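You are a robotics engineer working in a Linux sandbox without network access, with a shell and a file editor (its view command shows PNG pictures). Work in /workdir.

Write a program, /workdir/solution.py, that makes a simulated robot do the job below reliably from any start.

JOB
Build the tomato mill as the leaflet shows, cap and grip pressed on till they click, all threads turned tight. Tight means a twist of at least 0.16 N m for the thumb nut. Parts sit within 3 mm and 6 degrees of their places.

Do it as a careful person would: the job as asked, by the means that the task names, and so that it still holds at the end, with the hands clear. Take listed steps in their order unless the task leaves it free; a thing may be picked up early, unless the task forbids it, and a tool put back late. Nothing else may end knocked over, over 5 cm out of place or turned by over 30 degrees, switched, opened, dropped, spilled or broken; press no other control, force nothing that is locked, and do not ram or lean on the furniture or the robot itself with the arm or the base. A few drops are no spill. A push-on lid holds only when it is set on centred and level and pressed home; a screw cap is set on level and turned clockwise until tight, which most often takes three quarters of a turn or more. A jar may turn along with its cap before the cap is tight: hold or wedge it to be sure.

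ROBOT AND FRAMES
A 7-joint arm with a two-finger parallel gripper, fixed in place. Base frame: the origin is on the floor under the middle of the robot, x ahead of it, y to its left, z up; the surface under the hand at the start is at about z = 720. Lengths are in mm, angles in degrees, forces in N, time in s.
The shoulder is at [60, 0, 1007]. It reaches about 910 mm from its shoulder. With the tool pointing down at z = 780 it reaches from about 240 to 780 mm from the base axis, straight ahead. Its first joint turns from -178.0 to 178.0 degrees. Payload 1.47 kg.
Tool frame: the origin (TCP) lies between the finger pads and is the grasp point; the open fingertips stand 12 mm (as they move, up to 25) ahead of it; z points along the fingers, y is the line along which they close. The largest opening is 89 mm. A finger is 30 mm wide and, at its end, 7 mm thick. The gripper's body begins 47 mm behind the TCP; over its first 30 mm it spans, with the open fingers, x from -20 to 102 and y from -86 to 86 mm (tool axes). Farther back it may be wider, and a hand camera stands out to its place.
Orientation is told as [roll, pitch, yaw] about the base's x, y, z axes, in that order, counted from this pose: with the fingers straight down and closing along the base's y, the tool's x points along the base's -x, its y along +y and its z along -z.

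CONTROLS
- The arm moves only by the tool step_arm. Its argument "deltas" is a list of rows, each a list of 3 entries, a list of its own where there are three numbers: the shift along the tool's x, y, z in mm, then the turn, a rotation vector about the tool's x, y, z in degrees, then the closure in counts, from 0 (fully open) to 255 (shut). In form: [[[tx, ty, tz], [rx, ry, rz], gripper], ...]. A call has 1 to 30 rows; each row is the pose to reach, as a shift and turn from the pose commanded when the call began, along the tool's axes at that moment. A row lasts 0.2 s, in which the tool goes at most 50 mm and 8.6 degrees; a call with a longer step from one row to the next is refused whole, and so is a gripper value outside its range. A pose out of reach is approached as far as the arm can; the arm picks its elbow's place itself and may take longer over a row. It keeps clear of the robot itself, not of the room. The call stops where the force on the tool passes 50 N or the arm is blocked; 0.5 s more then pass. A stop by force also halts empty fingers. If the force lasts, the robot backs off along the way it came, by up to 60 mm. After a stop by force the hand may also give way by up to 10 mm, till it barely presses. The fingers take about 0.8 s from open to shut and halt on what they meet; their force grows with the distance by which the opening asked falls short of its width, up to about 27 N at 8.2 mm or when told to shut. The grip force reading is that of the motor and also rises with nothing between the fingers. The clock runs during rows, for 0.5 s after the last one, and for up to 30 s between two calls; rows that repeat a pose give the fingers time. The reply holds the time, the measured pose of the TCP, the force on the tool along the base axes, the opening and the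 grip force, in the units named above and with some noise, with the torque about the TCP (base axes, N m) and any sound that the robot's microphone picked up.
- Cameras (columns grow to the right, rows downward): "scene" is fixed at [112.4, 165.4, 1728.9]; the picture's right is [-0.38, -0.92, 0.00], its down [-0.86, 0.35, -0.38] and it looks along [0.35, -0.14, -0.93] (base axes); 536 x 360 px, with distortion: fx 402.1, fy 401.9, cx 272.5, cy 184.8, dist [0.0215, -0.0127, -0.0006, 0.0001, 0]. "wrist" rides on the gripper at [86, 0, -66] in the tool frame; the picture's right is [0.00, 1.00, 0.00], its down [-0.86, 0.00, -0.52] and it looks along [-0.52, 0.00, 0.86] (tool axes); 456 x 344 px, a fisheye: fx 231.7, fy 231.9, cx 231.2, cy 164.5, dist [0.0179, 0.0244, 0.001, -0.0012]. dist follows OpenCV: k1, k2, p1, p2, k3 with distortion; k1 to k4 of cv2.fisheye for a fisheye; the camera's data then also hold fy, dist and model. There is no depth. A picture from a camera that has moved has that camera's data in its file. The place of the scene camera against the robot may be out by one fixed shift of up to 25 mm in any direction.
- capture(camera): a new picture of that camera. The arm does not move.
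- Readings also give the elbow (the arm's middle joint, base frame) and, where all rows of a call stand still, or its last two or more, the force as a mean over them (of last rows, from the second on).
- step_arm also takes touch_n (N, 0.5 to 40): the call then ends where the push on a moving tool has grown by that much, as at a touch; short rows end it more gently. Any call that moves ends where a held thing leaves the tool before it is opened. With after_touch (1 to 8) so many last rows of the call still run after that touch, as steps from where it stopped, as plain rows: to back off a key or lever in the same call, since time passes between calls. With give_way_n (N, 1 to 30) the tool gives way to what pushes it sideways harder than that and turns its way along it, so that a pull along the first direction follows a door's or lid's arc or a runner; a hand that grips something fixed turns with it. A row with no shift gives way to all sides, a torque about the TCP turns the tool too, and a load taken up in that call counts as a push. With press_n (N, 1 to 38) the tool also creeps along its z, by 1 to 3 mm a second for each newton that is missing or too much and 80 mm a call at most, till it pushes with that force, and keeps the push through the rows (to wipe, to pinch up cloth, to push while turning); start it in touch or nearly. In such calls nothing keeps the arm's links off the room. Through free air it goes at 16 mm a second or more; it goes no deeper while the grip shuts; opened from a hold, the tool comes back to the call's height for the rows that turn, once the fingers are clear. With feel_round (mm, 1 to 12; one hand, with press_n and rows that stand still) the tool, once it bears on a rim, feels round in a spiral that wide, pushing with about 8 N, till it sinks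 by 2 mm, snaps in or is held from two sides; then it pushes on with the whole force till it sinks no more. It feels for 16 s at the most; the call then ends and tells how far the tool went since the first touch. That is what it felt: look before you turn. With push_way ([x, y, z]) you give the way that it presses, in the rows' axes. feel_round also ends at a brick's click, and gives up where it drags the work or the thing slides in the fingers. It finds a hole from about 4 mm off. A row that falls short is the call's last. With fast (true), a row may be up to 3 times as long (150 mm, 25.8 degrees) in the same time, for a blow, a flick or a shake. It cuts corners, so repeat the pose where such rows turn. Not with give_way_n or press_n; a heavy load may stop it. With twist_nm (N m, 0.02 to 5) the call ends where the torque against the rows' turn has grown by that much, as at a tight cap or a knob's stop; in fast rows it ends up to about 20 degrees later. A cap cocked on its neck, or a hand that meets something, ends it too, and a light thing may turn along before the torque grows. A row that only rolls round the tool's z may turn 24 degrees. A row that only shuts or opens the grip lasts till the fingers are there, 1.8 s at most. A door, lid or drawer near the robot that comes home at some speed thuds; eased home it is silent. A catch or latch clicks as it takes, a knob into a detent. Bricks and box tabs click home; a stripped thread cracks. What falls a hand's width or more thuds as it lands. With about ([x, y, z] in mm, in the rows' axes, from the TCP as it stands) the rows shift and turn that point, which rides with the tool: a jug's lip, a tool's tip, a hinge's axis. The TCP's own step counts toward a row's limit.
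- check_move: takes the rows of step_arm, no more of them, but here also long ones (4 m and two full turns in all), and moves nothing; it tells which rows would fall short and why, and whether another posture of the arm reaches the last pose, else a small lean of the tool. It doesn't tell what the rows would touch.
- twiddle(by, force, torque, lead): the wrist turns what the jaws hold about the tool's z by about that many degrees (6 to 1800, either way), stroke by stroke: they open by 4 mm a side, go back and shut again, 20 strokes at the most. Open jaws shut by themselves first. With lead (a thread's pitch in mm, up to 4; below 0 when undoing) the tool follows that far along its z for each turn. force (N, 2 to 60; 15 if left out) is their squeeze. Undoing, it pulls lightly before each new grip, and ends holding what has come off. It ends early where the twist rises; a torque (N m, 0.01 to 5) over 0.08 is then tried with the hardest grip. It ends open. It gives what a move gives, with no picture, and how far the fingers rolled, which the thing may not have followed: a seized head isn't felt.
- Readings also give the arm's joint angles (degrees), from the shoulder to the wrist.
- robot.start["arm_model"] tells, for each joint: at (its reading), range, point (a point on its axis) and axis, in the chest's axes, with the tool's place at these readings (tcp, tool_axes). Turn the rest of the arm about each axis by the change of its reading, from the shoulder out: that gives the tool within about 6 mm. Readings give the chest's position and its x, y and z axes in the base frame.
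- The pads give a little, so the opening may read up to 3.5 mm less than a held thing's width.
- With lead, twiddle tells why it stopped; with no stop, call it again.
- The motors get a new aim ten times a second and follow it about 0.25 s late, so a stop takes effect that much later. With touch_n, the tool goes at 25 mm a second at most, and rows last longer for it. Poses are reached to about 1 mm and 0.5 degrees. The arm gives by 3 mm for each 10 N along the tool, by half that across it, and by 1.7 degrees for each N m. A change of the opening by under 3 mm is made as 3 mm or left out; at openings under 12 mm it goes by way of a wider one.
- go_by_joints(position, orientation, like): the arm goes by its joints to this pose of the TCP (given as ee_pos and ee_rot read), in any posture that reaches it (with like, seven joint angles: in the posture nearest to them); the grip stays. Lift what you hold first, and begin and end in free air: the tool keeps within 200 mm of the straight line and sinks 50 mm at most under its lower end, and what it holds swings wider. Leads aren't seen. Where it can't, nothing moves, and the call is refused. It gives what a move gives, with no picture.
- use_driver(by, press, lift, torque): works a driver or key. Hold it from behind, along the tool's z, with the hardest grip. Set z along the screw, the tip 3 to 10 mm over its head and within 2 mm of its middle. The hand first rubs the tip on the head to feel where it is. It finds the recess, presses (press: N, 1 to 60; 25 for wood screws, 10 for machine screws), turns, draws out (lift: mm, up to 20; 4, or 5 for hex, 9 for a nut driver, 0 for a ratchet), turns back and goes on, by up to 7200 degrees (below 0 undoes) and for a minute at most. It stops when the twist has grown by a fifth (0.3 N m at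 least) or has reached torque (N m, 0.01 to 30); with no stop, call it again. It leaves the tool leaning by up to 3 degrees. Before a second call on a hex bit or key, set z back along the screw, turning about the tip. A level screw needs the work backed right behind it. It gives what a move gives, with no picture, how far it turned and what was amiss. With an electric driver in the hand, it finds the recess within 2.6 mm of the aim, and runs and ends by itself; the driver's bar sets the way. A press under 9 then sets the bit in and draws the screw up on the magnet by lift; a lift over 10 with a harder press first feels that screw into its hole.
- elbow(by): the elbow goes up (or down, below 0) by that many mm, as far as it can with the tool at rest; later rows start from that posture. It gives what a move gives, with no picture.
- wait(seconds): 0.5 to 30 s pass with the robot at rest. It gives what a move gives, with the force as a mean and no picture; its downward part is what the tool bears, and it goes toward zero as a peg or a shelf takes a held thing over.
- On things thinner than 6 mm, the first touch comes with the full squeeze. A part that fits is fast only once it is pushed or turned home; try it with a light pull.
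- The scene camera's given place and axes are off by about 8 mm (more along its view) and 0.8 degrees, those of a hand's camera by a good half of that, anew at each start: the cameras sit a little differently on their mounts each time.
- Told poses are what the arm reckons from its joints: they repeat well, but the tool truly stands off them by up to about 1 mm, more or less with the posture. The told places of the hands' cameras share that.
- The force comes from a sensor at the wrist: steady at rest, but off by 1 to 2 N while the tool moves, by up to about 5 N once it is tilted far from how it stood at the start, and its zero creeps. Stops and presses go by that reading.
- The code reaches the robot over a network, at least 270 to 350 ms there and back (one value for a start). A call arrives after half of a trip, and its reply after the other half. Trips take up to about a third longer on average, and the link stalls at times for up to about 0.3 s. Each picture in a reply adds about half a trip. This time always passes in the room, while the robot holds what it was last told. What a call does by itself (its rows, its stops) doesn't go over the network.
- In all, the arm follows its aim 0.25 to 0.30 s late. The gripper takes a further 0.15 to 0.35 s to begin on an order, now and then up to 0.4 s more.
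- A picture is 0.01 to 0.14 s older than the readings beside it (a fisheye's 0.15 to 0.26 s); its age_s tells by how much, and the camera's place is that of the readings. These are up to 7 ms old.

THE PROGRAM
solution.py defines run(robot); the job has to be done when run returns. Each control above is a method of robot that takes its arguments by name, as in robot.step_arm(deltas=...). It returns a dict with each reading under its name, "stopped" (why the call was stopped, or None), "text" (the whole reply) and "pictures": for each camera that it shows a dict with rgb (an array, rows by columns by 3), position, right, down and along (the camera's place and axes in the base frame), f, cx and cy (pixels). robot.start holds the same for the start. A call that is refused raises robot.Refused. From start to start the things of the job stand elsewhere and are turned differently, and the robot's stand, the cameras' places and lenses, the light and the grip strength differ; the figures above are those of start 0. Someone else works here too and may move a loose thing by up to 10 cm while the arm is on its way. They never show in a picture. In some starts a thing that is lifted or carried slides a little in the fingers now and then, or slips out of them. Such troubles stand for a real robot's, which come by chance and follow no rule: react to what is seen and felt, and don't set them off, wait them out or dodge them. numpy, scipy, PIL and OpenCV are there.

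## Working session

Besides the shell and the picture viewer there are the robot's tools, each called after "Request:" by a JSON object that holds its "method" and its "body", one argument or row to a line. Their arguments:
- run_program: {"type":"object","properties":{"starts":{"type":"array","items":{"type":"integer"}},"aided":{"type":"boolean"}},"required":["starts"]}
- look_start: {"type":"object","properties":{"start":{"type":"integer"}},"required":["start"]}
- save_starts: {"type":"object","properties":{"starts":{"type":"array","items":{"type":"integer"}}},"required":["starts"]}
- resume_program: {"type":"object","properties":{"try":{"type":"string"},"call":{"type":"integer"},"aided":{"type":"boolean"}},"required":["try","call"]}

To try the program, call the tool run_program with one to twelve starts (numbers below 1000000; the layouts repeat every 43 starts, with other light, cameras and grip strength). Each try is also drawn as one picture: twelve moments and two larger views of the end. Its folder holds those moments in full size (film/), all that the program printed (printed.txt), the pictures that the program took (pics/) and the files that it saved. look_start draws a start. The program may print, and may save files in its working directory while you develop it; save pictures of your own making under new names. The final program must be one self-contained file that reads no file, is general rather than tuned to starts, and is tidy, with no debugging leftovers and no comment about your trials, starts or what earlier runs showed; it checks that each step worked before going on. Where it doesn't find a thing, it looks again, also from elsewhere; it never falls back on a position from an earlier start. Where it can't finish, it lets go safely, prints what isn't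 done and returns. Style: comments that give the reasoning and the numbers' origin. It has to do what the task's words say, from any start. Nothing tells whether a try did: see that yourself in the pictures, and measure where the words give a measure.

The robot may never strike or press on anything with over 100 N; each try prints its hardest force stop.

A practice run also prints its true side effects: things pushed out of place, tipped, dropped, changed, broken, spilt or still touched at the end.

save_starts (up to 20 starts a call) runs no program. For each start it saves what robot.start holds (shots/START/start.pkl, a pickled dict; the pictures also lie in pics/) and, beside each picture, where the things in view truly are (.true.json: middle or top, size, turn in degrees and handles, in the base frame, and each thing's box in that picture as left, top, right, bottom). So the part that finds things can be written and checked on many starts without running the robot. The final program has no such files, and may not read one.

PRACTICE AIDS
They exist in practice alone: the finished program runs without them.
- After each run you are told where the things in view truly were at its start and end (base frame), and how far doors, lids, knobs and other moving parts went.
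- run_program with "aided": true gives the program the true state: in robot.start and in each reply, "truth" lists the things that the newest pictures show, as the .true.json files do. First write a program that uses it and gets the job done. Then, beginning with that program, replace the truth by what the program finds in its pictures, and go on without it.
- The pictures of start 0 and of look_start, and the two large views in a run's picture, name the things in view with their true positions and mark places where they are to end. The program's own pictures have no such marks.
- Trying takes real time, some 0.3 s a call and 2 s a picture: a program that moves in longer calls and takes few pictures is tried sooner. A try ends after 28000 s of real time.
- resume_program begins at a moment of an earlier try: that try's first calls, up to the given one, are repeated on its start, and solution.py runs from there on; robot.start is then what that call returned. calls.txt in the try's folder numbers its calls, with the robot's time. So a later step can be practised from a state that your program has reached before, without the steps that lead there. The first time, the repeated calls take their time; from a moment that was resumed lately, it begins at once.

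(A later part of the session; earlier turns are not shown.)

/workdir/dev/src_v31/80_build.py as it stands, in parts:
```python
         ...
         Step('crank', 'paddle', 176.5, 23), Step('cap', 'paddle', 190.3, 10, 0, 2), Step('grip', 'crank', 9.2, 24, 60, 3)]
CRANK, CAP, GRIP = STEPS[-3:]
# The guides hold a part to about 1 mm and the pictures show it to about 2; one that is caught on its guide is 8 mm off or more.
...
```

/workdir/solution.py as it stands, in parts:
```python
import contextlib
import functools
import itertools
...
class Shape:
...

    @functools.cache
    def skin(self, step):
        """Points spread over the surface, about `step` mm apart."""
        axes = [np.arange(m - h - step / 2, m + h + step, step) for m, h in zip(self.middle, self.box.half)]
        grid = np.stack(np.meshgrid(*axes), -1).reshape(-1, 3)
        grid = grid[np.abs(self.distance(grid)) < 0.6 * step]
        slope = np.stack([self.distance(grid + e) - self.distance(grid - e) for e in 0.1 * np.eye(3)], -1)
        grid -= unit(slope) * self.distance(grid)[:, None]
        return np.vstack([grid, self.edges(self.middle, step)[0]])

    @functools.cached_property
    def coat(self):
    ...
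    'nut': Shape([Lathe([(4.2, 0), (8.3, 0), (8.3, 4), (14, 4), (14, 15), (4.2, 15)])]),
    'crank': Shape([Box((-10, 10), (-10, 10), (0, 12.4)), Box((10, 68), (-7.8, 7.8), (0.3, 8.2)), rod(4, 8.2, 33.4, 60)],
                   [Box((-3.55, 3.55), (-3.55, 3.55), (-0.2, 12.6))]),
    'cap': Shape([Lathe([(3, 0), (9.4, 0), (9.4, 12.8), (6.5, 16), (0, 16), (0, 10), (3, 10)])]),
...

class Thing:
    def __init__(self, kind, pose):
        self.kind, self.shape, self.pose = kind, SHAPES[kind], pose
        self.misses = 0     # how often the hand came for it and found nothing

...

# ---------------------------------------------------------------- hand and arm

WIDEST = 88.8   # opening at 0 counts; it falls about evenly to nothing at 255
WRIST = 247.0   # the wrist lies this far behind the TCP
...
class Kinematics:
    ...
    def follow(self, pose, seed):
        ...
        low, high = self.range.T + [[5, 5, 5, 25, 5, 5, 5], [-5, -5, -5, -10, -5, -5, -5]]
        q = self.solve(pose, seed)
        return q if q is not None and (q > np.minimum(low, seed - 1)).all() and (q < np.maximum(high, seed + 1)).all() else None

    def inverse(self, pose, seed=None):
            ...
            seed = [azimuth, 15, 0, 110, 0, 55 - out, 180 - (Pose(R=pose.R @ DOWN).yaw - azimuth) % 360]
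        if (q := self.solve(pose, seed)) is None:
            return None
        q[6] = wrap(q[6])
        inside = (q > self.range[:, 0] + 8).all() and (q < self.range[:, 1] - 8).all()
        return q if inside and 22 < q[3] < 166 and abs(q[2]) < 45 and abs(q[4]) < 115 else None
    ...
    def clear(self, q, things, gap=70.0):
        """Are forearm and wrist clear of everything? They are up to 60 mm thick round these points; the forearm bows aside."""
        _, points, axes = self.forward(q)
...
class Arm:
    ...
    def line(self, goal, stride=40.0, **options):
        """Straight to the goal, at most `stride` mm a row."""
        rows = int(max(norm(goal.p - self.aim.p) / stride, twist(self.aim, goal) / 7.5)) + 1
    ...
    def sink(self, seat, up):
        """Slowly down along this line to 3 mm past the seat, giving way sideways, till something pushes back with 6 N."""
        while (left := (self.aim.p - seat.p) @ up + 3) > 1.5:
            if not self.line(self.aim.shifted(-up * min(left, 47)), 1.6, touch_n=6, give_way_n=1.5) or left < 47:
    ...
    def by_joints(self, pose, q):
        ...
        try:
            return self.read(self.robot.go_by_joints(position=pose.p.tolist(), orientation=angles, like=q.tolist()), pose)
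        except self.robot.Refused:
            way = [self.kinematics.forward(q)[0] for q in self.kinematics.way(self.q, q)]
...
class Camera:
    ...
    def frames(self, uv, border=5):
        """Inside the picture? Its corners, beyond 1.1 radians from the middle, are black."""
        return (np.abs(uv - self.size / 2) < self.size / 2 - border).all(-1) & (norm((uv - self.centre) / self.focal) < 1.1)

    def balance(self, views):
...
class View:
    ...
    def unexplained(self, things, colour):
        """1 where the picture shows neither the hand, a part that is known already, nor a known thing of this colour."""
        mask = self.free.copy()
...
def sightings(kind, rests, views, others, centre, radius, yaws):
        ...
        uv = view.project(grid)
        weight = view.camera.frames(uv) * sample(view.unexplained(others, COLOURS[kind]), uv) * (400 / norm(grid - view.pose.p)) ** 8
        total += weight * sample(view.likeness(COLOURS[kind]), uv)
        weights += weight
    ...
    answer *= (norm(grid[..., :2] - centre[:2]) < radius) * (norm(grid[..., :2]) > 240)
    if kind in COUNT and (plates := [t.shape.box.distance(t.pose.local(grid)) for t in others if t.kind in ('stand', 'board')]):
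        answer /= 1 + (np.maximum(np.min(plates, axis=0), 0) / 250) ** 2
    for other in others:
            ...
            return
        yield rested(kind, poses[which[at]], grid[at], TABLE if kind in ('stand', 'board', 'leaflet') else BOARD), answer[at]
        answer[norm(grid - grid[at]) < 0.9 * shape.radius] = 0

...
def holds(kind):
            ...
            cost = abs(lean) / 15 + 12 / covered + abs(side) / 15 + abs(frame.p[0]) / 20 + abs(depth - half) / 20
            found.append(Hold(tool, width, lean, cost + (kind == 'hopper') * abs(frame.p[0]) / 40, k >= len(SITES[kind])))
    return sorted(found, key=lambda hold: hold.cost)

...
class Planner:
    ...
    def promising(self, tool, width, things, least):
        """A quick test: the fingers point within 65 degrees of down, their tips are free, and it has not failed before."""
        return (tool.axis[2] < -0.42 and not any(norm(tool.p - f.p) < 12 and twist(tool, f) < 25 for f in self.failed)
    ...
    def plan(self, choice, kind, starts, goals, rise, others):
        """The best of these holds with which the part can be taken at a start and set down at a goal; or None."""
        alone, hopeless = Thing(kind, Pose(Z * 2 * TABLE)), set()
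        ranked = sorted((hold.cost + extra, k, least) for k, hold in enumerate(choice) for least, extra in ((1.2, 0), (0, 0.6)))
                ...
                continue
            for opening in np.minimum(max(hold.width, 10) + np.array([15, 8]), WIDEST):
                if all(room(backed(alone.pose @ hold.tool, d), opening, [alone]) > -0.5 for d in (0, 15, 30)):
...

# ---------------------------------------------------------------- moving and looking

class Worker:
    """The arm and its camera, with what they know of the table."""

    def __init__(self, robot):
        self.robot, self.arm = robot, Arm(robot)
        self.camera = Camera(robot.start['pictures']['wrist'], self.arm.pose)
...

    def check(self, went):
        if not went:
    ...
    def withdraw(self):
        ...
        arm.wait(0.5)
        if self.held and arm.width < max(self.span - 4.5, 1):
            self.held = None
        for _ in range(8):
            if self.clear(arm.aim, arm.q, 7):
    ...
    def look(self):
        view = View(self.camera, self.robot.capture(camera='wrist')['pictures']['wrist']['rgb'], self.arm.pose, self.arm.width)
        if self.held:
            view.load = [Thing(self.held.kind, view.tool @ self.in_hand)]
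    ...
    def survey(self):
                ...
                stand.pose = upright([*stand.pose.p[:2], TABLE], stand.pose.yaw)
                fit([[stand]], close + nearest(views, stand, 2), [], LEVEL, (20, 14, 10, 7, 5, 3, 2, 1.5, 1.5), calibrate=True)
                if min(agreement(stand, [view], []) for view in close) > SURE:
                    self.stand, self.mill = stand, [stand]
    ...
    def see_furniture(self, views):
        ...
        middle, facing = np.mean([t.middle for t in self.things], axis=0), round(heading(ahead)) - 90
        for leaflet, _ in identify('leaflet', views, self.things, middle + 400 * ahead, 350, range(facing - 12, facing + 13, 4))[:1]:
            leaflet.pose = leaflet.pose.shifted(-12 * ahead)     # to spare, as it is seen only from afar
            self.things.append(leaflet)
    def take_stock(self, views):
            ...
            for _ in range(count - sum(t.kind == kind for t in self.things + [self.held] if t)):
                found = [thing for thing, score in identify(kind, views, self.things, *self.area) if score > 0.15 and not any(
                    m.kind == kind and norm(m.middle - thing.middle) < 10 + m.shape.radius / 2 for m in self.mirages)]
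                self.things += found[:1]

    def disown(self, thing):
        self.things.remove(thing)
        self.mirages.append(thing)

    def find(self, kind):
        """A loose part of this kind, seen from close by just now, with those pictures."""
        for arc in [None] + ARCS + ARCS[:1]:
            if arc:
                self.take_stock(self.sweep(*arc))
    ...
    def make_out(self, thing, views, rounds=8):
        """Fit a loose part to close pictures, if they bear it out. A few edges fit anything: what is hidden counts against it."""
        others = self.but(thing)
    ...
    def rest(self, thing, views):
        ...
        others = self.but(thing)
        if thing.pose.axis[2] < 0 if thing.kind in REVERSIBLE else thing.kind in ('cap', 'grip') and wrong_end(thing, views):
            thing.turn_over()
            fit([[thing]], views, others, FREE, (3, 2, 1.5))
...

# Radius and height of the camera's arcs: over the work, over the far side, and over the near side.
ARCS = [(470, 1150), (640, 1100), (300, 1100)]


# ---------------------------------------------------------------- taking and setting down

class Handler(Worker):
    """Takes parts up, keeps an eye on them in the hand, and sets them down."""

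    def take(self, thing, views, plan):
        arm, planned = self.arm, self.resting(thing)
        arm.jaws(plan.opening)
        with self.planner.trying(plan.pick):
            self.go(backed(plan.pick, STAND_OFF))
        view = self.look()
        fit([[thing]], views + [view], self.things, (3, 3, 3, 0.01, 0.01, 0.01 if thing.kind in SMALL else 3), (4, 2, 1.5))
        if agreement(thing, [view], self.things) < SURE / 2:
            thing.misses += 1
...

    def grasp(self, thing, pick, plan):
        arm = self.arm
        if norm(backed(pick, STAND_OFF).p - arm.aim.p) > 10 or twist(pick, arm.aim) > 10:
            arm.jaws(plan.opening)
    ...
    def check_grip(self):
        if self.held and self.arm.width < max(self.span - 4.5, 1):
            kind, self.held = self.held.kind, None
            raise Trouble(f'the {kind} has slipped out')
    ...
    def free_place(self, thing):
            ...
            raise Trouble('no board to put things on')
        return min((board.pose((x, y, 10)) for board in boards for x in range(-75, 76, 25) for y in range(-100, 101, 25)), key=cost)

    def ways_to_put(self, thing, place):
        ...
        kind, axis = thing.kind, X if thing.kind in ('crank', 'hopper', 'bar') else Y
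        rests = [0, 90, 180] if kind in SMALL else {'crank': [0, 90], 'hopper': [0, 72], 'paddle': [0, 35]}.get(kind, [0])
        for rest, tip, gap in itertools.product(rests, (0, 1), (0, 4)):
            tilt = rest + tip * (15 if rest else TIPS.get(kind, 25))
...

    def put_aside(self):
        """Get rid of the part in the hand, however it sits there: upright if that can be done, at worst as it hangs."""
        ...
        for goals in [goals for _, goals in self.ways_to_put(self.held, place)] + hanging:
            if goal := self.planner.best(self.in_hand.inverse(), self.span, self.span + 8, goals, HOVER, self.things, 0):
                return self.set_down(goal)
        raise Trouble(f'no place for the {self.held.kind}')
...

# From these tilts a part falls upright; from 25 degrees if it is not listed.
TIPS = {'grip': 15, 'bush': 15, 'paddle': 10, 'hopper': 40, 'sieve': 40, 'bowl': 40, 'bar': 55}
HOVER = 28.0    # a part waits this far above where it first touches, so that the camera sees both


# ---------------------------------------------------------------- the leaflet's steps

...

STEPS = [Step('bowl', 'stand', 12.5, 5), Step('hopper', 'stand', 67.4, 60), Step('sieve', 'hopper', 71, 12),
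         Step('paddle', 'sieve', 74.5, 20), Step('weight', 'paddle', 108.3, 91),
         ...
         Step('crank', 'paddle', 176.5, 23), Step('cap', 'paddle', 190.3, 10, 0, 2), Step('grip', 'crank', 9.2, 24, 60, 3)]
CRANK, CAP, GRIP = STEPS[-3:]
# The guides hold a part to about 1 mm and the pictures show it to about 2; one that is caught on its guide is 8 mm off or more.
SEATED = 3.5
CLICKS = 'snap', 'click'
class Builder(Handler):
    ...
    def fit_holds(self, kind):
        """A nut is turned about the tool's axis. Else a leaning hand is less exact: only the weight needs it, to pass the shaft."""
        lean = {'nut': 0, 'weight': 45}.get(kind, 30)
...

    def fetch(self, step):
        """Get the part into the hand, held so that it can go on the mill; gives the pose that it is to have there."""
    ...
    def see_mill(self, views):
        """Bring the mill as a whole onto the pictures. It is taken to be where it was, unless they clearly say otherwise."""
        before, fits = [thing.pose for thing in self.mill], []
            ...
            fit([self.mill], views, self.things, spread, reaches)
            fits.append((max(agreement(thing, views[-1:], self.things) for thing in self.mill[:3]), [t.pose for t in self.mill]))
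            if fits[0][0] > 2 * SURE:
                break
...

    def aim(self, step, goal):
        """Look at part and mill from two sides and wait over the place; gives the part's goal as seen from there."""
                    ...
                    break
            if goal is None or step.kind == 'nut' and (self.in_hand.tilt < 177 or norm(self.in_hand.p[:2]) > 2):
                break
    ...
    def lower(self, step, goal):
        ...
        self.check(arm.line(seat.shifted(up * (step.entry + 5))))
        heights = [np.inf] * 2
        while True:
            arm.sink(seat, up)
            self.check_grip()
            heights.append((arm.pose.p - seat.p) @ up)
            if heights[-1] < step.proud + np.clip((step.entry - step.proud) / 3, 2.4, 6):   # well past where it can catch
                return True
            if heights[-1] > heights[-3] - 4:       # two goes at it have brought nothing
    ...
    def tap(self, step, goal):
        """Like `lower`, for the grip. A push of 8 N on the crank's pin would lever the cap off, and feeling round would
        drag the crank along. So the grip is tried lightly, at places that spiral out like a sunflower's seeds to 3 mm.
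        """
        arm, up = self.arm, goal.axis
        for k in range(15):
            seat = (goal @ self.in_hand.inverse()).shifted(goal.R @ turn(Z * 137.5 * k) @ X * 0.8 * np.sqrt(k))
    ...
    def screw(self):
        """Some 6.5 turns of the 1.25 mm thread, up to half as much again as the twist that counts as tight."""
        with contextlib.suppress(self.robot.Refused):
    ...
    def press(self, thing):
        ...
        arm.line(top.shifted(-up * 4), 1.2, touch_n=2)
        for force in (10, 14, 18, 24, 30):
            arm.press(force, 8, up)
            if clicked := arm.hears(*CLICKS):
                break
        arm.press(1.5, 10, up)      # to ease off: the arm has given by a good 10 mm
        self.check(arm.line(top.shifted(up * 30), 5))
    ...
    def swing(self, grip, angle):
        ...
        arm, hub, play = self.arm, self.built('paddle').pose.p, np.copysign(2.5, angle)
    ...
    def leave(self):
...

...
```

```bash
cd /workdir/dev; cat > x.py <<'EOF'
from ed import *
sub('10','import contextlib\n','''"""Builds the tomato mill of the leaflet.

Each part is known as a solid model. The wrist camera finds a part by its colour, and the model's edges
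are then fitted to close pictures, which gives its pose to about half a millimetre. The stand, which is
large and lies flat, serves to calibrate the camera first. For each step of the leaflet a hold is chosen
with which the part can both be taken and be put on the mill; a part that lies badly is first set
upright. It is looked at in the hand, let down over its guide by touch, turned or pressed home where
that is needed, and looked at again. Whatever has moved or slipped is looked for and taken anew.

Lengths are in mm, angles in degrees and forces in N; poses are in the base frame unless said otherwise.
"""
import contextlib
''')
# ---- parts
sub('30',"""Box((10, 68), (-7.8, 7.8), (0.3, 8.2)), rod(4, 8.2, 33.4, 60)],
                   [Box""","""Box((10, 68), (-7.8, 7.8), (0.3, 8.2)),
                    rod(4, 8.2, 33.4, 60)], [Box""")
sub('30',"class Thing:\n",'class Thing:\n    """One of the above, where it is thought to be."""\n\n')
# ---- hand
sub('40',"# ---------------------------------------------------------------- hand and arm\n","# ---------------------------------------------------------------- hand and arm\n# The hand's sizes are those of the robot's description, filled in from pictures of the hand.\n")
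sub('40',"""        q = self.solve(pose, seed)
        return q if q is not None and (q > np.minimum(low, seed - 1)).all() and (q < np.maximum(high, seed + 1)).all() else None
""","""        if (q := self.solve(pose, seed)) is None:
            return None
        return q if (q > np.minimum(low, seed - 1)).all() and (q < np.maximum(high, seed + 1)).all() else None
""")
sub('40','''"""Are forearm and wrist clear of everything? They are up to 60 mm thick round these points; the forearm bows aside."""''',
 '''"""Are forearm and wrist clear of everything? They are up to 60 mm thick round their line, which bows aside."""''')
sub('40','''"""Slowly down along this line to 3 mm past the seat, giving way sideways, till something pushes back with 6 N."""
''','''"""Slowly down along this line to 3 mm past the seat, giving way sideways, till something pushes back.

        The force reads up to 2 N off in motion, and a part that rubs on its guide adds as much again: hence 6 N.
        """
''')
sub('40',"""            return self.read(self.robot.go_by_joints(position=pose.p.tolist(), orientation=angles, like=q.tolist()), pose)
""","""            reply = self.robot.go_by_joints(position=pose.p.tolist(), orientation=angles, like=q.tolist())
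            return self.read(reply, pose)
""")
sub('40','''"""Straight to the goal, at most `stride` mm a row."""''','''"""Straight to the goal, at most `stride` mm a row; a row may go 50 mm and 8.6 degrees."""''')
# ---- view
sub('50',"""        return (np.abs(uv - self.size / 2) < self.size / 2 - border).all(-1) & (norm((uv - self.centre) / self.focal) < 1.1)
""","""        inside = (np.abs(uv - self.size / 2) < self.size / 2 - border).all(-1)
        return inside & (norm((uv - self.centre) / self.focal) < 1.1)
""")
sub('50','"""1 where the picture shows neither the hand, a part that is known already, nor a known thing of this colour."""','"""1 where the picture shows neither the hand, a part that is known, nor a known thing of this colour."""')
sub('50',"""        weight = view.camera.frames(uv) * sample(view.unexplained(others, COLOURS[kind]), uv) * (400 / norm(grid - view.pose.p)) ** 8
""","""        closeness = (400 / norm(grid - view.pose.p)) ** 8       # so steep that the nearest picture all but decides
        weight = view.camera.frames(uv) * sample(view.unexplained(others, COLOURS[kind]), uv) * closeness
""")
sub('50',"""    if kind in COUNT and (plates := [t.shape.box.distance(t.pose.local(grid)) for t in others if t.kind in ('stand', 'board')]):
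""","""    plates = [t.shape.box.distance(t.pose.local(grid)) for t in others if t.kind in ('stand', 'board')]
    if kind in COUNT and plates:
""")
sub('50',"""        yield rested(kind, poses[which[at]], grid[at], TABLE if kind in ('stand', 'board', 'leaflet') else BOARD), answer[at]
""","""        yield rested(kind, poses[which[at]], grid[at], BOARD if kind in COUNT else TABLE), answer[at]
""")
# ---- grasp
sub('60',"""            found.append(Hold(tool, width, lean, cost + (kind == 'hopper') * abs(frame.p[0]) / 40, k >= len(SITES[kind])))
""","""            cost += (kind == 'hopper') * abs(frame.p[0]) / 40       # halfway between its ears it hangs level
            found.append(Hold(tool, width, lean, cost, k >= len(SITES[kind])))
""")
sub('60','"""A quick test: the fingers point within 65 degrees of down, their tips are free, and it has not failed before."""','"""A quick test: the fingers point within 65 degrees of down, their tips are free, and it has not failed."""')
span('60',"        alone, hopeless = Thing(kind","            for opening in np.minimum","""        @functools.cache
        def hopeful(k):
            tool, width = choice[k].tool, choice[k].width
            return (any(self.promising(start @ tool, width, others, 0) for start in starts)
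                    and any(room(goal @ tool, width, others) >= 0 for goal in goals[::len(goals) // 9 + 1]))

        alone = Thing(kind, Pose(Z * 2 * TABLE))
        ranked = sorted((hold.cost + extra, k, least) for k, hold in enumerate(choice)
                        for least, extra in ((1.2, 0), (0, 0.6)))   # a hold that leaves next to no room is a worse one
        for hold, least in ((choice[k], least) for _, k, least in ranked if hopeful(k)):
""")
# ---- work
sub('70',"""        view = View(self.camera, self.robot.capture(camera='wrist')['pictures']['wrist']['rgb'], self.arm.pose, self.arm.width)
""","""        picture = self.robot.capture(camera='wrist')['pictures']['wrist']
        view = View(self.camera, picture['rgb'], self.arm.pose, self.arm.width)
""")
sub('70',"""                fit([[stand]], close + nearest(views, stand, 2), [], LEVEL, (20, 14, 10, 7, 5, 3, 2, 1.5, 1.5), calibrate=True)
""","""                reaches = 20, 14, 10, 7, 5, 3, 2, 1.5, 1.5      # a mount 10 mm off puts edges some 15 pixels off
                fit([[stand]], close + nearest(views, stand, 2), [], LEVEL, reaches, calibrate=True)
""")
sub('70',"""        for leaflet, _ in identify('leaflet', views, self.things, middle + 400 * ahead, 350, range(facing - 12, facing + 13, 4))[:1]:
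""","""        yaws = range(facing - 12, facing + 13, 4)
        for leaflet, _ in identify('leaflet', views, self.things, middle + 400 * ahead, 350, yaws)[:1]:
""")
sub('70',"""                found = [thing for thing, score in identify(kind, views, self.things, *self.area) if score > 0.15 and not any(
                    m.kind == kind and norm(m.middle - thing.middle) < 10 + m.shape.radius / 2 for m in self.mirages)]
                self.things += found[:1]
""","""                found = identify(kind, views, self.things, *self.area)
                self.things += [thing for thing, score in found if score > SURE / 2 and not self.disowned(thing)][:1]
""")
sub('70',"""        self.mirages.append(thing)
""","""        self.mirages.append(thing)

    def disowned(self, thing):
        near = 10 + thing.shape.radius / 2
        return any(m.kind == thing.kind and norm(m.middle - thing.middle) < near for m in self.mirages)
""")
sub('70','''"""Fit a loose part to close pictures, if they bear it out. A few edges fit anything: what is hidden counts against it."""''','''"""Fit a loose part to close pictures; do they bear it out? What is hidden of it counts against it."""''')
sub('70',"""        if thing.pose.axis[2] < 0 if thing.kind in REVERSIBLE else thing.kind in ('cap', 'grip') and wrong_end(thing, views):
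""","""        if (thing.kind in REVERSIBLE and thing.pose.axis[2] < 0
                or thing.kind in ('cap', 'grip') and wrong_end(thing, views)):
""")
sub('70',"""

# Radius and height of the camera's arcs: over the work, over the far side, and over the near side.
ARCS = [(470, 1150), (640, 1100), (300, 1100)]
""","")
sub('70',"moving and looking\n\nclass","""moving and looking

# Radius and height of the camera's arcs: over the work, over the far side, and over the near side.
ARCS = [(470, 1150), (640, 1100), (300, 1100)]


class""")
sub('70',"""        if self.held and arm.width < max(self.span - 4.5, 1):
            self.held = None
""","""        if self.slipped():
            self.held = None
""")
sub('70',"""    def check(self, went):""","""    def slipped(self):
        \"\"\"Have the fingers closed on where the part was? Their pads give by 3.5 mm at most.\"\"\"
        return self.held and self.arm.width < max(self.span - 4.5, 1)

    def check(self, went):""")
# ---- hands
sub('75',"""        if self.held and self.arm.width < max(self.span - 4.5, 1):
""","""        if self.slipped():
""")
sub('75',"""    def take(self, thing, views, plan):
""","""    def take(self, thing, views, plan):
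        \"\"\"Come near, see that the part is still there, close the fingers on it and lift it.\"\"\"
""")
sub('75',"""        view = self.look()
        fit([[thing]], views + [view], self.things, (3, 3, 3, 0.01, 0.01, 0.01 if thing.kind in SMALL else 3), (4, 2, 1.5))
""","""        view, spread = self.look(), (3, 3, 3, 0.01, 0.01, 0.01 if thing.kind in SMALL else 3)
        fit([[thing]], views + [view], self.things, spread, (4, 2, 1.5))
""")
sub('75',"""    def grasp(self, thing, pick, plan):
""","""    def grasp(self, thing, pick, plan):
        \"\"\"Feel in over the last 30 mm and close the fingers; the opening then has to be the part's width.\"\"\"
""")
sub('75',"""        return min((board.pose((x, y, 10)) for board in boards for x in range(-75, 76, 25) for y in range(-100, 101, 25)), key=cost)
""","""        spots = list(itertools.product(range(-75, 76, 25), range(-100, 101, 25), [10]))
        return min((board.pose(spot) for board in boards for spot in spots), key=cost)
""")
sub('75',"""        rests = [0, 90, 180] if kind in SMALL else {'crank': [0, 90], 'hopper': [0, 72], 'paddle': [0, 35]}.get(kind, [0])
""","""        rests = [0, 90, 180] if kind in SMALL else STABLE.get(kind, [0])
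""")
sub('75',"""            if goal := self.planner.best(self.in_hand.inverse(), self.span, self.span + 8, goals, HOVER, self.things, 0):
""","""            if goal := self.best_goal(goals, 8, HOVER, 0):
""")
sub('75',"""    def put_aside(self):""","""    def best_goal(self, goals, opening, rise, least):
        \"\"\"The best of these poses for the part as it sits in the hand, if the fingers are to open by this much.\"\"\"
        return self.planner.best(self.in_hand.inverse(), self.span, self.span + opening, goals, rise, self.things, least)

    def put_aside(self):""")
sub('75',"""

# From these tilts a part falls upright; from 25 degrees if it is not listed.
TIPS = {'grip': 15, 'bush': 15, 'paddle': 10, 'hopper': 40, 'sieve': 40, 'bowl': 40, 'bar': 55}
HOVER = 28.0    # a part waits this far above where it first touches, so that the camera sees both
""","")
sub('75',"setting down\n\nclass","""setting down

# At these tilts a large part stays put; both tables follow from the outlines.
STABLE = {'crank': [0, 90], 'hopper': [0, 72], 'paddle': [0, 35]}
# From these tilts a part falls upright; from 25 degrees if it is not listed.
TIPS = {'grip': 15, 'bush': 15, 'paddle': 10, 'hopper': 40, 'sieve': 40, 'bowl': 40, 'bar': 55}
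HOVER = 28.0    # a part waits this far above where it first touches, so that the camera sees both


class""")
# ---- build
span('80',"STEPS = [Step","CRANK, CAP","""# In the leaflet's order; the heights follow from the parts' sizes.
STEPS = [
    Step('bowl', 'stand', 12.5, 5),
    Step('hopper', 'stand', 67.4, 60),
    Step('sieve', 'hopper', 71, 12),
    Step('paddle', 'sieve', 74.5, 20),
    Step('weight', 'paddle', 108.3, 91),
    Step('sleeve', 'stand', 133, 44, aside=-POST),
    Step('sleeve', 'stand', 133, 44, aside=POST),
    Step('bar', 'stand', 153, 45),
    Step('bush', 'paddle', 154.2, 45),
    Step('nut', 'stand', 163, 14, aside=-POST, proud=8),
    Step('nut', 'stand', 163, 14, aside=POST, proud=8),
    Step('crank', 'paddle', 176.5, 23),
    Step('cap', 'paddle', 190.3, 10, proud=2),
    Step('grip', 'crank', 9.2, 24, aside=60, proud=3),
]
""")
sub('80',"# The guides hold a part to about 1 mm and the pictures show it to about 2; one that is caught on its guide is 8 mm off or more.\n",
 "# A guide holds its part to about 1 mm and pictures show it to about 2; a part that is caught is 8 mm off or more.\n")
span('80','        """A nut is turned about',"    def fetch",'''        """The holds with which a part can go on the mill.

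        A nut is turned about the tool's axis. Else a leaning hand is less exact; the weight needs it to pass the shaft.
        """
        lean = {'nut': 0, 'weight': 45}.get(kind, 30)
        return [hold for hold in holds(kind)
                if not hold.makeshift and abs(hold.lean) <= lean and (lean or norm(hold.tool.p[:2]) < 0.1)]

''')
sub('80','"""Bring the mill as a whole onto the pictures. It is taken to be where it was, unless they clearly say otherwise."""','"""Bring the mill as a whole onto the pictures. It is where it was, unless they clearly say otherwise."""')
sub('80',"""            fits.append((max(agreement(thing, views[-1:], self.things) for thing in self.mill[:3]), [t.pose for t in self.mill]))
""","""            score = max(agreement(thing, views[-1:], self.things) for thing in self.mill[:3])
            fits.append((score, [thing.pose for thing in self.mill]))
""")
span('80',"    def aim(self, step, goal):","            if goal is None or step.kind",'''    def look_aslant(self, step, goal):
        """A picture of part and mill with the hand turned aside, which tells what one from in line with it cannot."""
        high, options = max(step.entry + HOVER, TABLE + 200 - goal.p[2]), []       # the posts end 177 mm over the table
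        for k, angle in enumerate((70, -70, 45, -45, 0)):
            tool = (goal @ self.in_hand.inverse()).turned(turn(Z * angle), goal.p).shifted(Z * high)
            ease = self.planner.ease([tool], self.things)
            if ease is not None and self.clear(tool, self.kinematics.inverse(tool), 7):
                options.append((ease - k // 2, tool))
        if not options:
            return []
        self.go(max(options, key=lambda option: option[0])[1])
        views = [self.see_in_hand()]
        self.see_mill(views)
        return views

    def aim(self, step, goal):
        """Look at part and mill from two sides and wait over the place; gives the part's goal as seen from there."""
        views = self.look_aslant(step, goal)
        for _ in range(3):
            goal = (self.best_goal([self.goal_near(step, goal)], 6, step.entry, TOUCHING)
                    or self.best_goal(self.goals(step), 6, step.entry, TOUCHING))
''')
sub('80',"""        heights = [np.inf] * 2
""","""        heights = [np.inf] * 2
        enough = step.proud + np.clip((step.entry - step.proud) / 3, 2.4, 6)    # well past where it can catch
""")
sub('80',"""            if heights[-1] < step.proud + np.clip((step.entry - step.proud) / 3, 2.4, 6):   # well past where it can catch
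""","""            if heights[-1] < enough:
""")
sub('80','''        """Like `lower`, for the grip. A push of 8 N on the crank's pin would lever the cap off, and feeling round would
        drag the crank along. So the grip is tried lightly, at places that spiral out like a sunflower's seeds to 3 mm.
''','''        """Like `lower`, for the grip.

        A push of 8 N on the crank's pin would lever the cap off, and feeling round would drag the crank along.
        So the grip is tried lightly, at places that spiral out like a sunflower's seeds to 3 mm.
''')
sub('80','"""Some 6.5 turns of the 1.25 mm thread, up to half as much again as the twist that counts as tight."""','"""Some 6.5 turns of the 1.25 mm thread, up to half as much again as the 0.16 N m that count as tight."""')
sub('80',"""        for force in (10, 14, 18, 24, 30):
            arm.press(force, 8, up)
            if clicked := arm.hears(*CLICKS):
                break
""","""        clicked = arm.hears(*CLICKS)    # one that came at a mere touch counts, but the part gets the full push anyway
        for force in (10, 14, 18, 24, 30):      # push fits take 30 N at most
            arm.press(force, 8, up)
            if arm.hears(*CLICKS):
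                clicked = True
                break
""")
sub('80','''"""Take the grip and turn the crank by it. Once let go, the crank falls back by its 2.5 degrees of play on the square."""''','''"""Take the grip and turn the crank by it. Let go, it falls back by its 2.5 degrees of play on the square."""''')
sub('80',"""            if min(room(pose, 64, others) for pose in way_in) > 3 and (ease := self.planner.ease(way_in, others)) is not None:
                options.append((ease - abs(angle) / 100, angle, crank.pose.inverse() @ tool))
""","""            if min(room(pose, 64, others) for pose in way_in) > 3:
                if (ease := self.planner.ease(way_in, others)) is not None:
                    options.append((ease - abs(angle) / 100, angle, crank.pose.inverse() @ tool))
""")
sub('80','"""Press the cap again if it was heard to pop off. It may have snapped back by itself: then it does not click."""','"""Press the cap again if it was heard to pop off. If it has snapped back by itself, it does not click."""')
sub('80','"""Set down what is still in the hand, if need be right where it is, and take the hand up and away from the mill."""','"""Set down what is still in the hand, if need be right where it is, and lift the hand clear of the mill."""')
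sub('80','''        """One step of the leaflet, tried till the pictures show it done."""
''','''        """One step of the leaflet, tried till the pictures show it done.

        `thing` is the part once it has been fetched; `home` tells whether it is turned or pressed as far as needed.
        """
''')
sub('80',"""    builder.leave()
""","""    finally:
        builder.leave()
""")
EOF
python x.py && python mk.py final && awk 'length>120{print FNR": "length": "$0}' ../solution.py; wc -l ../solution.py; grep -n "^$" ../solution.py | wc -l; cat dry.py | head -60
```

```text
1528: 121:         return self.planner.best(self.in_hand.inverse(), self.span, self.span + opening, goals, rise, self.things, least)
1969 ../solution.py
313
"""a Builder with a perfect arm and no pictures"""
from common import *
import common
class Stop(Exception): pass
def dry(start,st,q=None,verbose=True):
    class Fake:
        class Refused(Exception): pass
    Fake.start=start
    b=Builder(Fake); b.things=things_of(st); b.mill=[b.things[k] for k in st['mill']]; b.stand=b.mill[0]; b.camera.mount=Pose(*st['mount']); b.camera.white=st['white']
    a=b.arm; say=print if verbose else (lambda *x:None)
    def line(g,*x,**k):
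        for s in np.linspace(0,1,8)[1:]:
            q=b.kinematics.solve(between(a.aim,g,s),a.q)
            if q is None: say('  LINE OUT OF REACH'); break
            a.q=q
        a.aim=a.pose=g; say('  line',g.p.round(),a.q.round()); return True
    def bj(g,q): a.aim=a.pose=g; a.q=q; say('  joints',g.p.round(),q.round()); return True
    def jaws(w): a.width=w
    a.line=line; a.by_joints=bj; a.jaws=jaws; a.wait=lambda s:None
    def take(thing,views,plan):
        a.width=plan.opening; b.go(backed(plan.pick,STAND_OFF)); line(plan.pick); b.held=thing; b.in_hand=plan.hold.tool.inverse(); b.things.remove(thing); a.width=b.span=plan.hold.width
        say('TOOK',thing.kind,plan.hold.lean); line(a.aim.shifted(Z*LIFT))
    b.take=take
    if q is not None: a.q=np.array(q,float); a.aim=a.pose=b.kinematics.forward(a.q)[0]
    return b
def why(b,goal):
    arm,kin=b.arm,b.kinematics; floor=min(arm.aim.p[2],goal.p[2])-50
    print('from',arm.aim.p.round(),arm.q.round(),'to',goal.p.round(),kin.inverse(goal))
    def bad(tool,q,margin):
        if q is None: return 'reach'
        if b.held:
            pts,gap=(tool@b.in_hand)(b.held.shape.skin(5)),margin+2
            for t in b.things:
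                if t.distance(pts,gap)<gap: return 'held-%s %.1f'%(t.kind,t.distance(pts,gap))
        for t in b.things:
            if (r:=room(tool,arm.width,[t]))<margin: return 'hand-%s %.1f'%(t.kind,r)
        for t in b.things:
            if not kin.clear(q,[t]): return 'arm-'+t.kind
    def st(a,c,q,solve):
        for s in np.linspace(0,1,int(max(norm(c.p-a.p)/12,twist(a,c)/6))+2)[1:]:
            tool=between(a,c,s); q=solve(tool,q)
            if r:=bad(tool,q,-1): return r+' at %.2f'%s
    for h in (0,800,840,880,920,960,1000,1040,1080,1120,1200):
        (a,first),(c,last)=b.raised(arm.aim,h,arm.q),b.raised(goal,h)
        if first is None or last is None: print(h,'raised',first is None,last is None); continue
        w=[('floor' if kin.forward(q)[0].p[2]<=floor else bad(kin.forward(q)[0],q,7)) for q in kin.way(first,last)]
        print(h,a.p.round(),c.p.round(),'way',[x for x in w if x][:1],'up',st(arm.aim,a,arm.q,kin.follow),'down',st(c,goal,last,kin.follow))
def guard(b):
    go=b.go
    def g(goal):
        try: return go(goal)
        except Trouble as e: print('TROUBLE',e); why(b,goal); raise Stop
    b.go=g
```

```bash
cd /workdir/dev; cat > x.py <<'EOF'
from ed import *
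sub('75',"""        return self.planner.best(self.in_hand.inverse(), self.span, self.span + opening, goals, rise, self.things, least)
""","""        tool = self.in_hand.inverse()
        return self.planner.best(tool, self.span, self.span + opening, goals, rise, self.things, least)
""")
EOF
python x.py; python mk.py final
cat > lint.py <<'E'
import ast,builtins,symtable,re
src=open('/workdir/solution.py').read(); top=symtable.symtable(src,'s','exec')
G={s.get_name() for s in top.get_symbols() if s.is_assigned() or s.is_imported() or s.is_namespace()}|set(dir(builtins))
used=set()
def walk(t):
    for s in t.get_symbols():
        if s.is_global() and s.is_referenced():
            used.add(s.get_name())
            if s.get_name() not in G: print('UNDEFINED',s.get_name(),'in',t.get_name())
        if t.get_type()=='function' and s.is_local() and not s.is_referenced() and s.get_name() not in('_','self') and not s.get_name().startswith('.'):
            if not any(c.lookup(s.get_name()) for c in alld(t) if s.get_name() in c.get_identifiers()): print('unused local',s.get_name(),'in',t.get_name())
    for c in t.get_children(): walk(c)
def alld(t):
    for c in t.get_children(): yield c; yield from alld(c)
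walk(top)
for n in G-set(dir(builtins)):
    if len(re.findall(r'\b%s\b'%n,src))<2: print('unused global',n)
T=ast.parse(src); defs=set(); attrs=set()
for n in ast.walk(T):
    if isinstance(n,ast.ClassDef):
        defs|={m.name for m in n.body if isinstance(m,ast.FunctionDef)}
        defs|={t.id for m in n.body if isinstance(m,ast.Assign) for t in m.targets}
    if isinstance(n,ast.Attribute):
        if isinstance(n.ctx,ast.Store): defs.add(n.attr)
        else: attrs.add(n.attr)
print('never read:',sorted(d for d in defs-attrs if not d.startswith('__')))
print('self.x undefined:',sorted({n.attr for n in ast.walk(T) if isinstance(n,ast.Attribute) and isinstance(n.value,ast.Name) and n.value.id in('self','arm','builder') and n.attr not in defs}))
print('long',[i+1 for i,l in enumerate(src.split('\n')) if len(l)>120])
E
python lint.py; head -20 t6.py; head -30 t7.py
```

```text
unused local eye in edges
unused local k in edges
unused local signs in edges
unused local eye in edges
unused local eye in edges
unused local step in edges
unused local tip in pads
unused local step in hand_points
unused local others in fit
unused local about in fit
unused local uv in nearest
unused local radius in wall
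unused local z in wall
unused local slope in wall
unused local width in wall
unused local half in wall
unused local flip in wall
unused local frames in wall
unused local thing in roughly
unused local tool in best
unused local width in best
unused local opening in best
unused local rise in best
unused local things in best
unused local least in best
unused local eye in viewpoints
unused local points in viewpoints
unused local things in but
unused local kinds in loose
unused local place in ways_to_put
unused local axis in ways_to_put
unused local gap in ways_to_put
unused local gap in put_aside
unused local place in goals
unused local lean in fit_holds
unused local swing in regrip
unused local hub in regrip
unused global CAP
unused global run
never read: []
self.x undefined: []
long []
from common import *
import re
def truth(V,kind,p):
    tr=[x for v in V for x in v.truth or [] if NAMES.get(x['name'])==kind]
    return min(tr,key=lambda x:norm(x['centre']-p)) if tr else None
for name in sys.argv[1:]:
    r=Run(name); pic=None
    for l in open('/workdir/runs/%s/log.txt'%name).read().split('\n'):
        m=re.search(r'picture (\d+)',l)
        if m: pic=int(m.group(1))
        m=re.match(r'locate (\w+) \[(.*?)\] tilt (\S+) .*err \[(.*?)\] true tilt (\d+).* sc',l)
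        if not m or int(m.group(5))<3: continue
        kind=m.group(1); p=np.array(m.group(2).split(),float); old=(np.array(m.group(4).split(),float),float(m.group(3)))
        V=[r.view(pic-1),r.view(pic)]; T=r.things(pic,'before'); th=min([t for t in T if t.kind==kind],key=lambda t:norm(t.middle-p)); tr=truth(V,kind,p)
        if norm(old[0])>30 or kind in('grip','paddle'): continue
        t=time.time(); b,s=settle(th,V,[x for x in T if x is not th],8)
        print(name,pic,kind,'old',old[0],old[1],'new',(b.middle-tr['centre']).round(1),round(b.pose.tilt),'true',tr['tilt'],'sc %.2f'%s,'%.0fs'%(time.time()-t),flush=True)
from dry import *
import re
def truth(V,kind,p):
    tr=[x for v in V for x in v.truth or [] if NAMES.get(x['name'])==kind]
    return min(tr,key=lambda x:norm(x['centre']-p)) if tr else None
kinds=sys.argv[1].split(',')
for name in sys.argv[2:]:
    try: r=Run(name)
    except Exception: continue
    pic=None; n=0
    for l in open('/workdir/runs/%s/log.txt'%name).read().split('\n'):
        m=re.search(r'picture (\d+)',l)
        if m: pic=int(m.group(1))
        m=re.match(r'locate (\w+) \[(.*?)\] tilt (\S+) .*err \[(.*?)\] true tilt (\d+).* sc',l)
        if not m or m.group(1) not in kinds or (n:=n+1)>3*len(kinds): continue
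        kind=m.group(1); p=np.array(m.group(2).split(),float); old=(np.array(m.group(4).split(),float),float(m.group(3)))
        V=[r.view(pic-1),r.view(pic)]; b=dry(r.d['start'],r.S[pic]['before']); th=min([t for t in b.things if t.kind==kind],key=lambda t:norm(t.middle-p)); tr=truth(V,kind,p)
        t=time.time(); ok=b.make_out(th,V); e=th.middle-tr['centre']
        print(name,pic,kind,'old',old[0],old[1],'new',e.round(1),round(th.pose.tilt),'true',tr['tilt'],ok,'sc %.2f'%agreement(th,V,b.things),'%.0fs'%(time.time()-t),'<<<<' if norm(e)>3 or min(abs(th.pose.tilt-tr['tilt']),abs(180-th.pose.tilt-tr['tilt']))>4 else '',flush=True)
```

```bash
cd /workdir/dev; python - <<'E'
from ed import *
sub('80',"CRANK, CAP, GRIP = STEPS[-3:]","CRANK, GRIP = STEPS[-3], STEPS[-1]")
E
grep -n "CAP\b" hooks.py dbg.py st2.py; python mk.py; cd /workdir/dev; OMP_NUM_THREADS=1 timeout 300 python - <<'E'
from dry import *
r=Run('031_start4')
for k in (0,4,8,9,13):
    b=dry(r.d['start'],r.d['marks'][k],verbose=False); step=STEPS[k]; th=b.loose(step.kind)[0]; t=time.time()
    p=b.planner.plan(b.fit_holds(step.kind),step.kind,alike(th.kind,b.resting(th)),b.goals(step),step.entry+HOVER,b.but(th))
    print(step.kind,p and (p.hold.lean,p.pick.p.round()),round(time.time()-t,1))
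    if p:
        b.take(th,[],p); b.see_in_hand=lambda:None; b.see_mill=lambda v:None; b.see_guide=lambda s,v:None
        print(b.aim(step,p.goal).p.round(),b.slipped(),b.free_place(th))
E
```

```text
bowl (0, array([537., 204., 784.])) 0.5
[439.  50. 732.] False [546.54107565 252.12611194 729.9403689 ]
weight (-15, array([ 536., -286.,  758.])) 4.0
[440.  49. 828.] False [522.04330713 302.37079869 729.3652255 ]
bush (0, array([ 505., -203.,  767.])) 4.2
[441.  49. 874.] False [546.79149553 277.12365819 729.69547883]
nut (0, array([ 535., -346.,  758.])) 1.4
[430. -43. 883.] False [ 555.14887474 -316.12913169  729.36858217]
grip (-30, array([ 425., -122.,  762.])) 1.9
[430. -10. 901.] False [ 530.09353708 -216.14305349  729.24933253]
```

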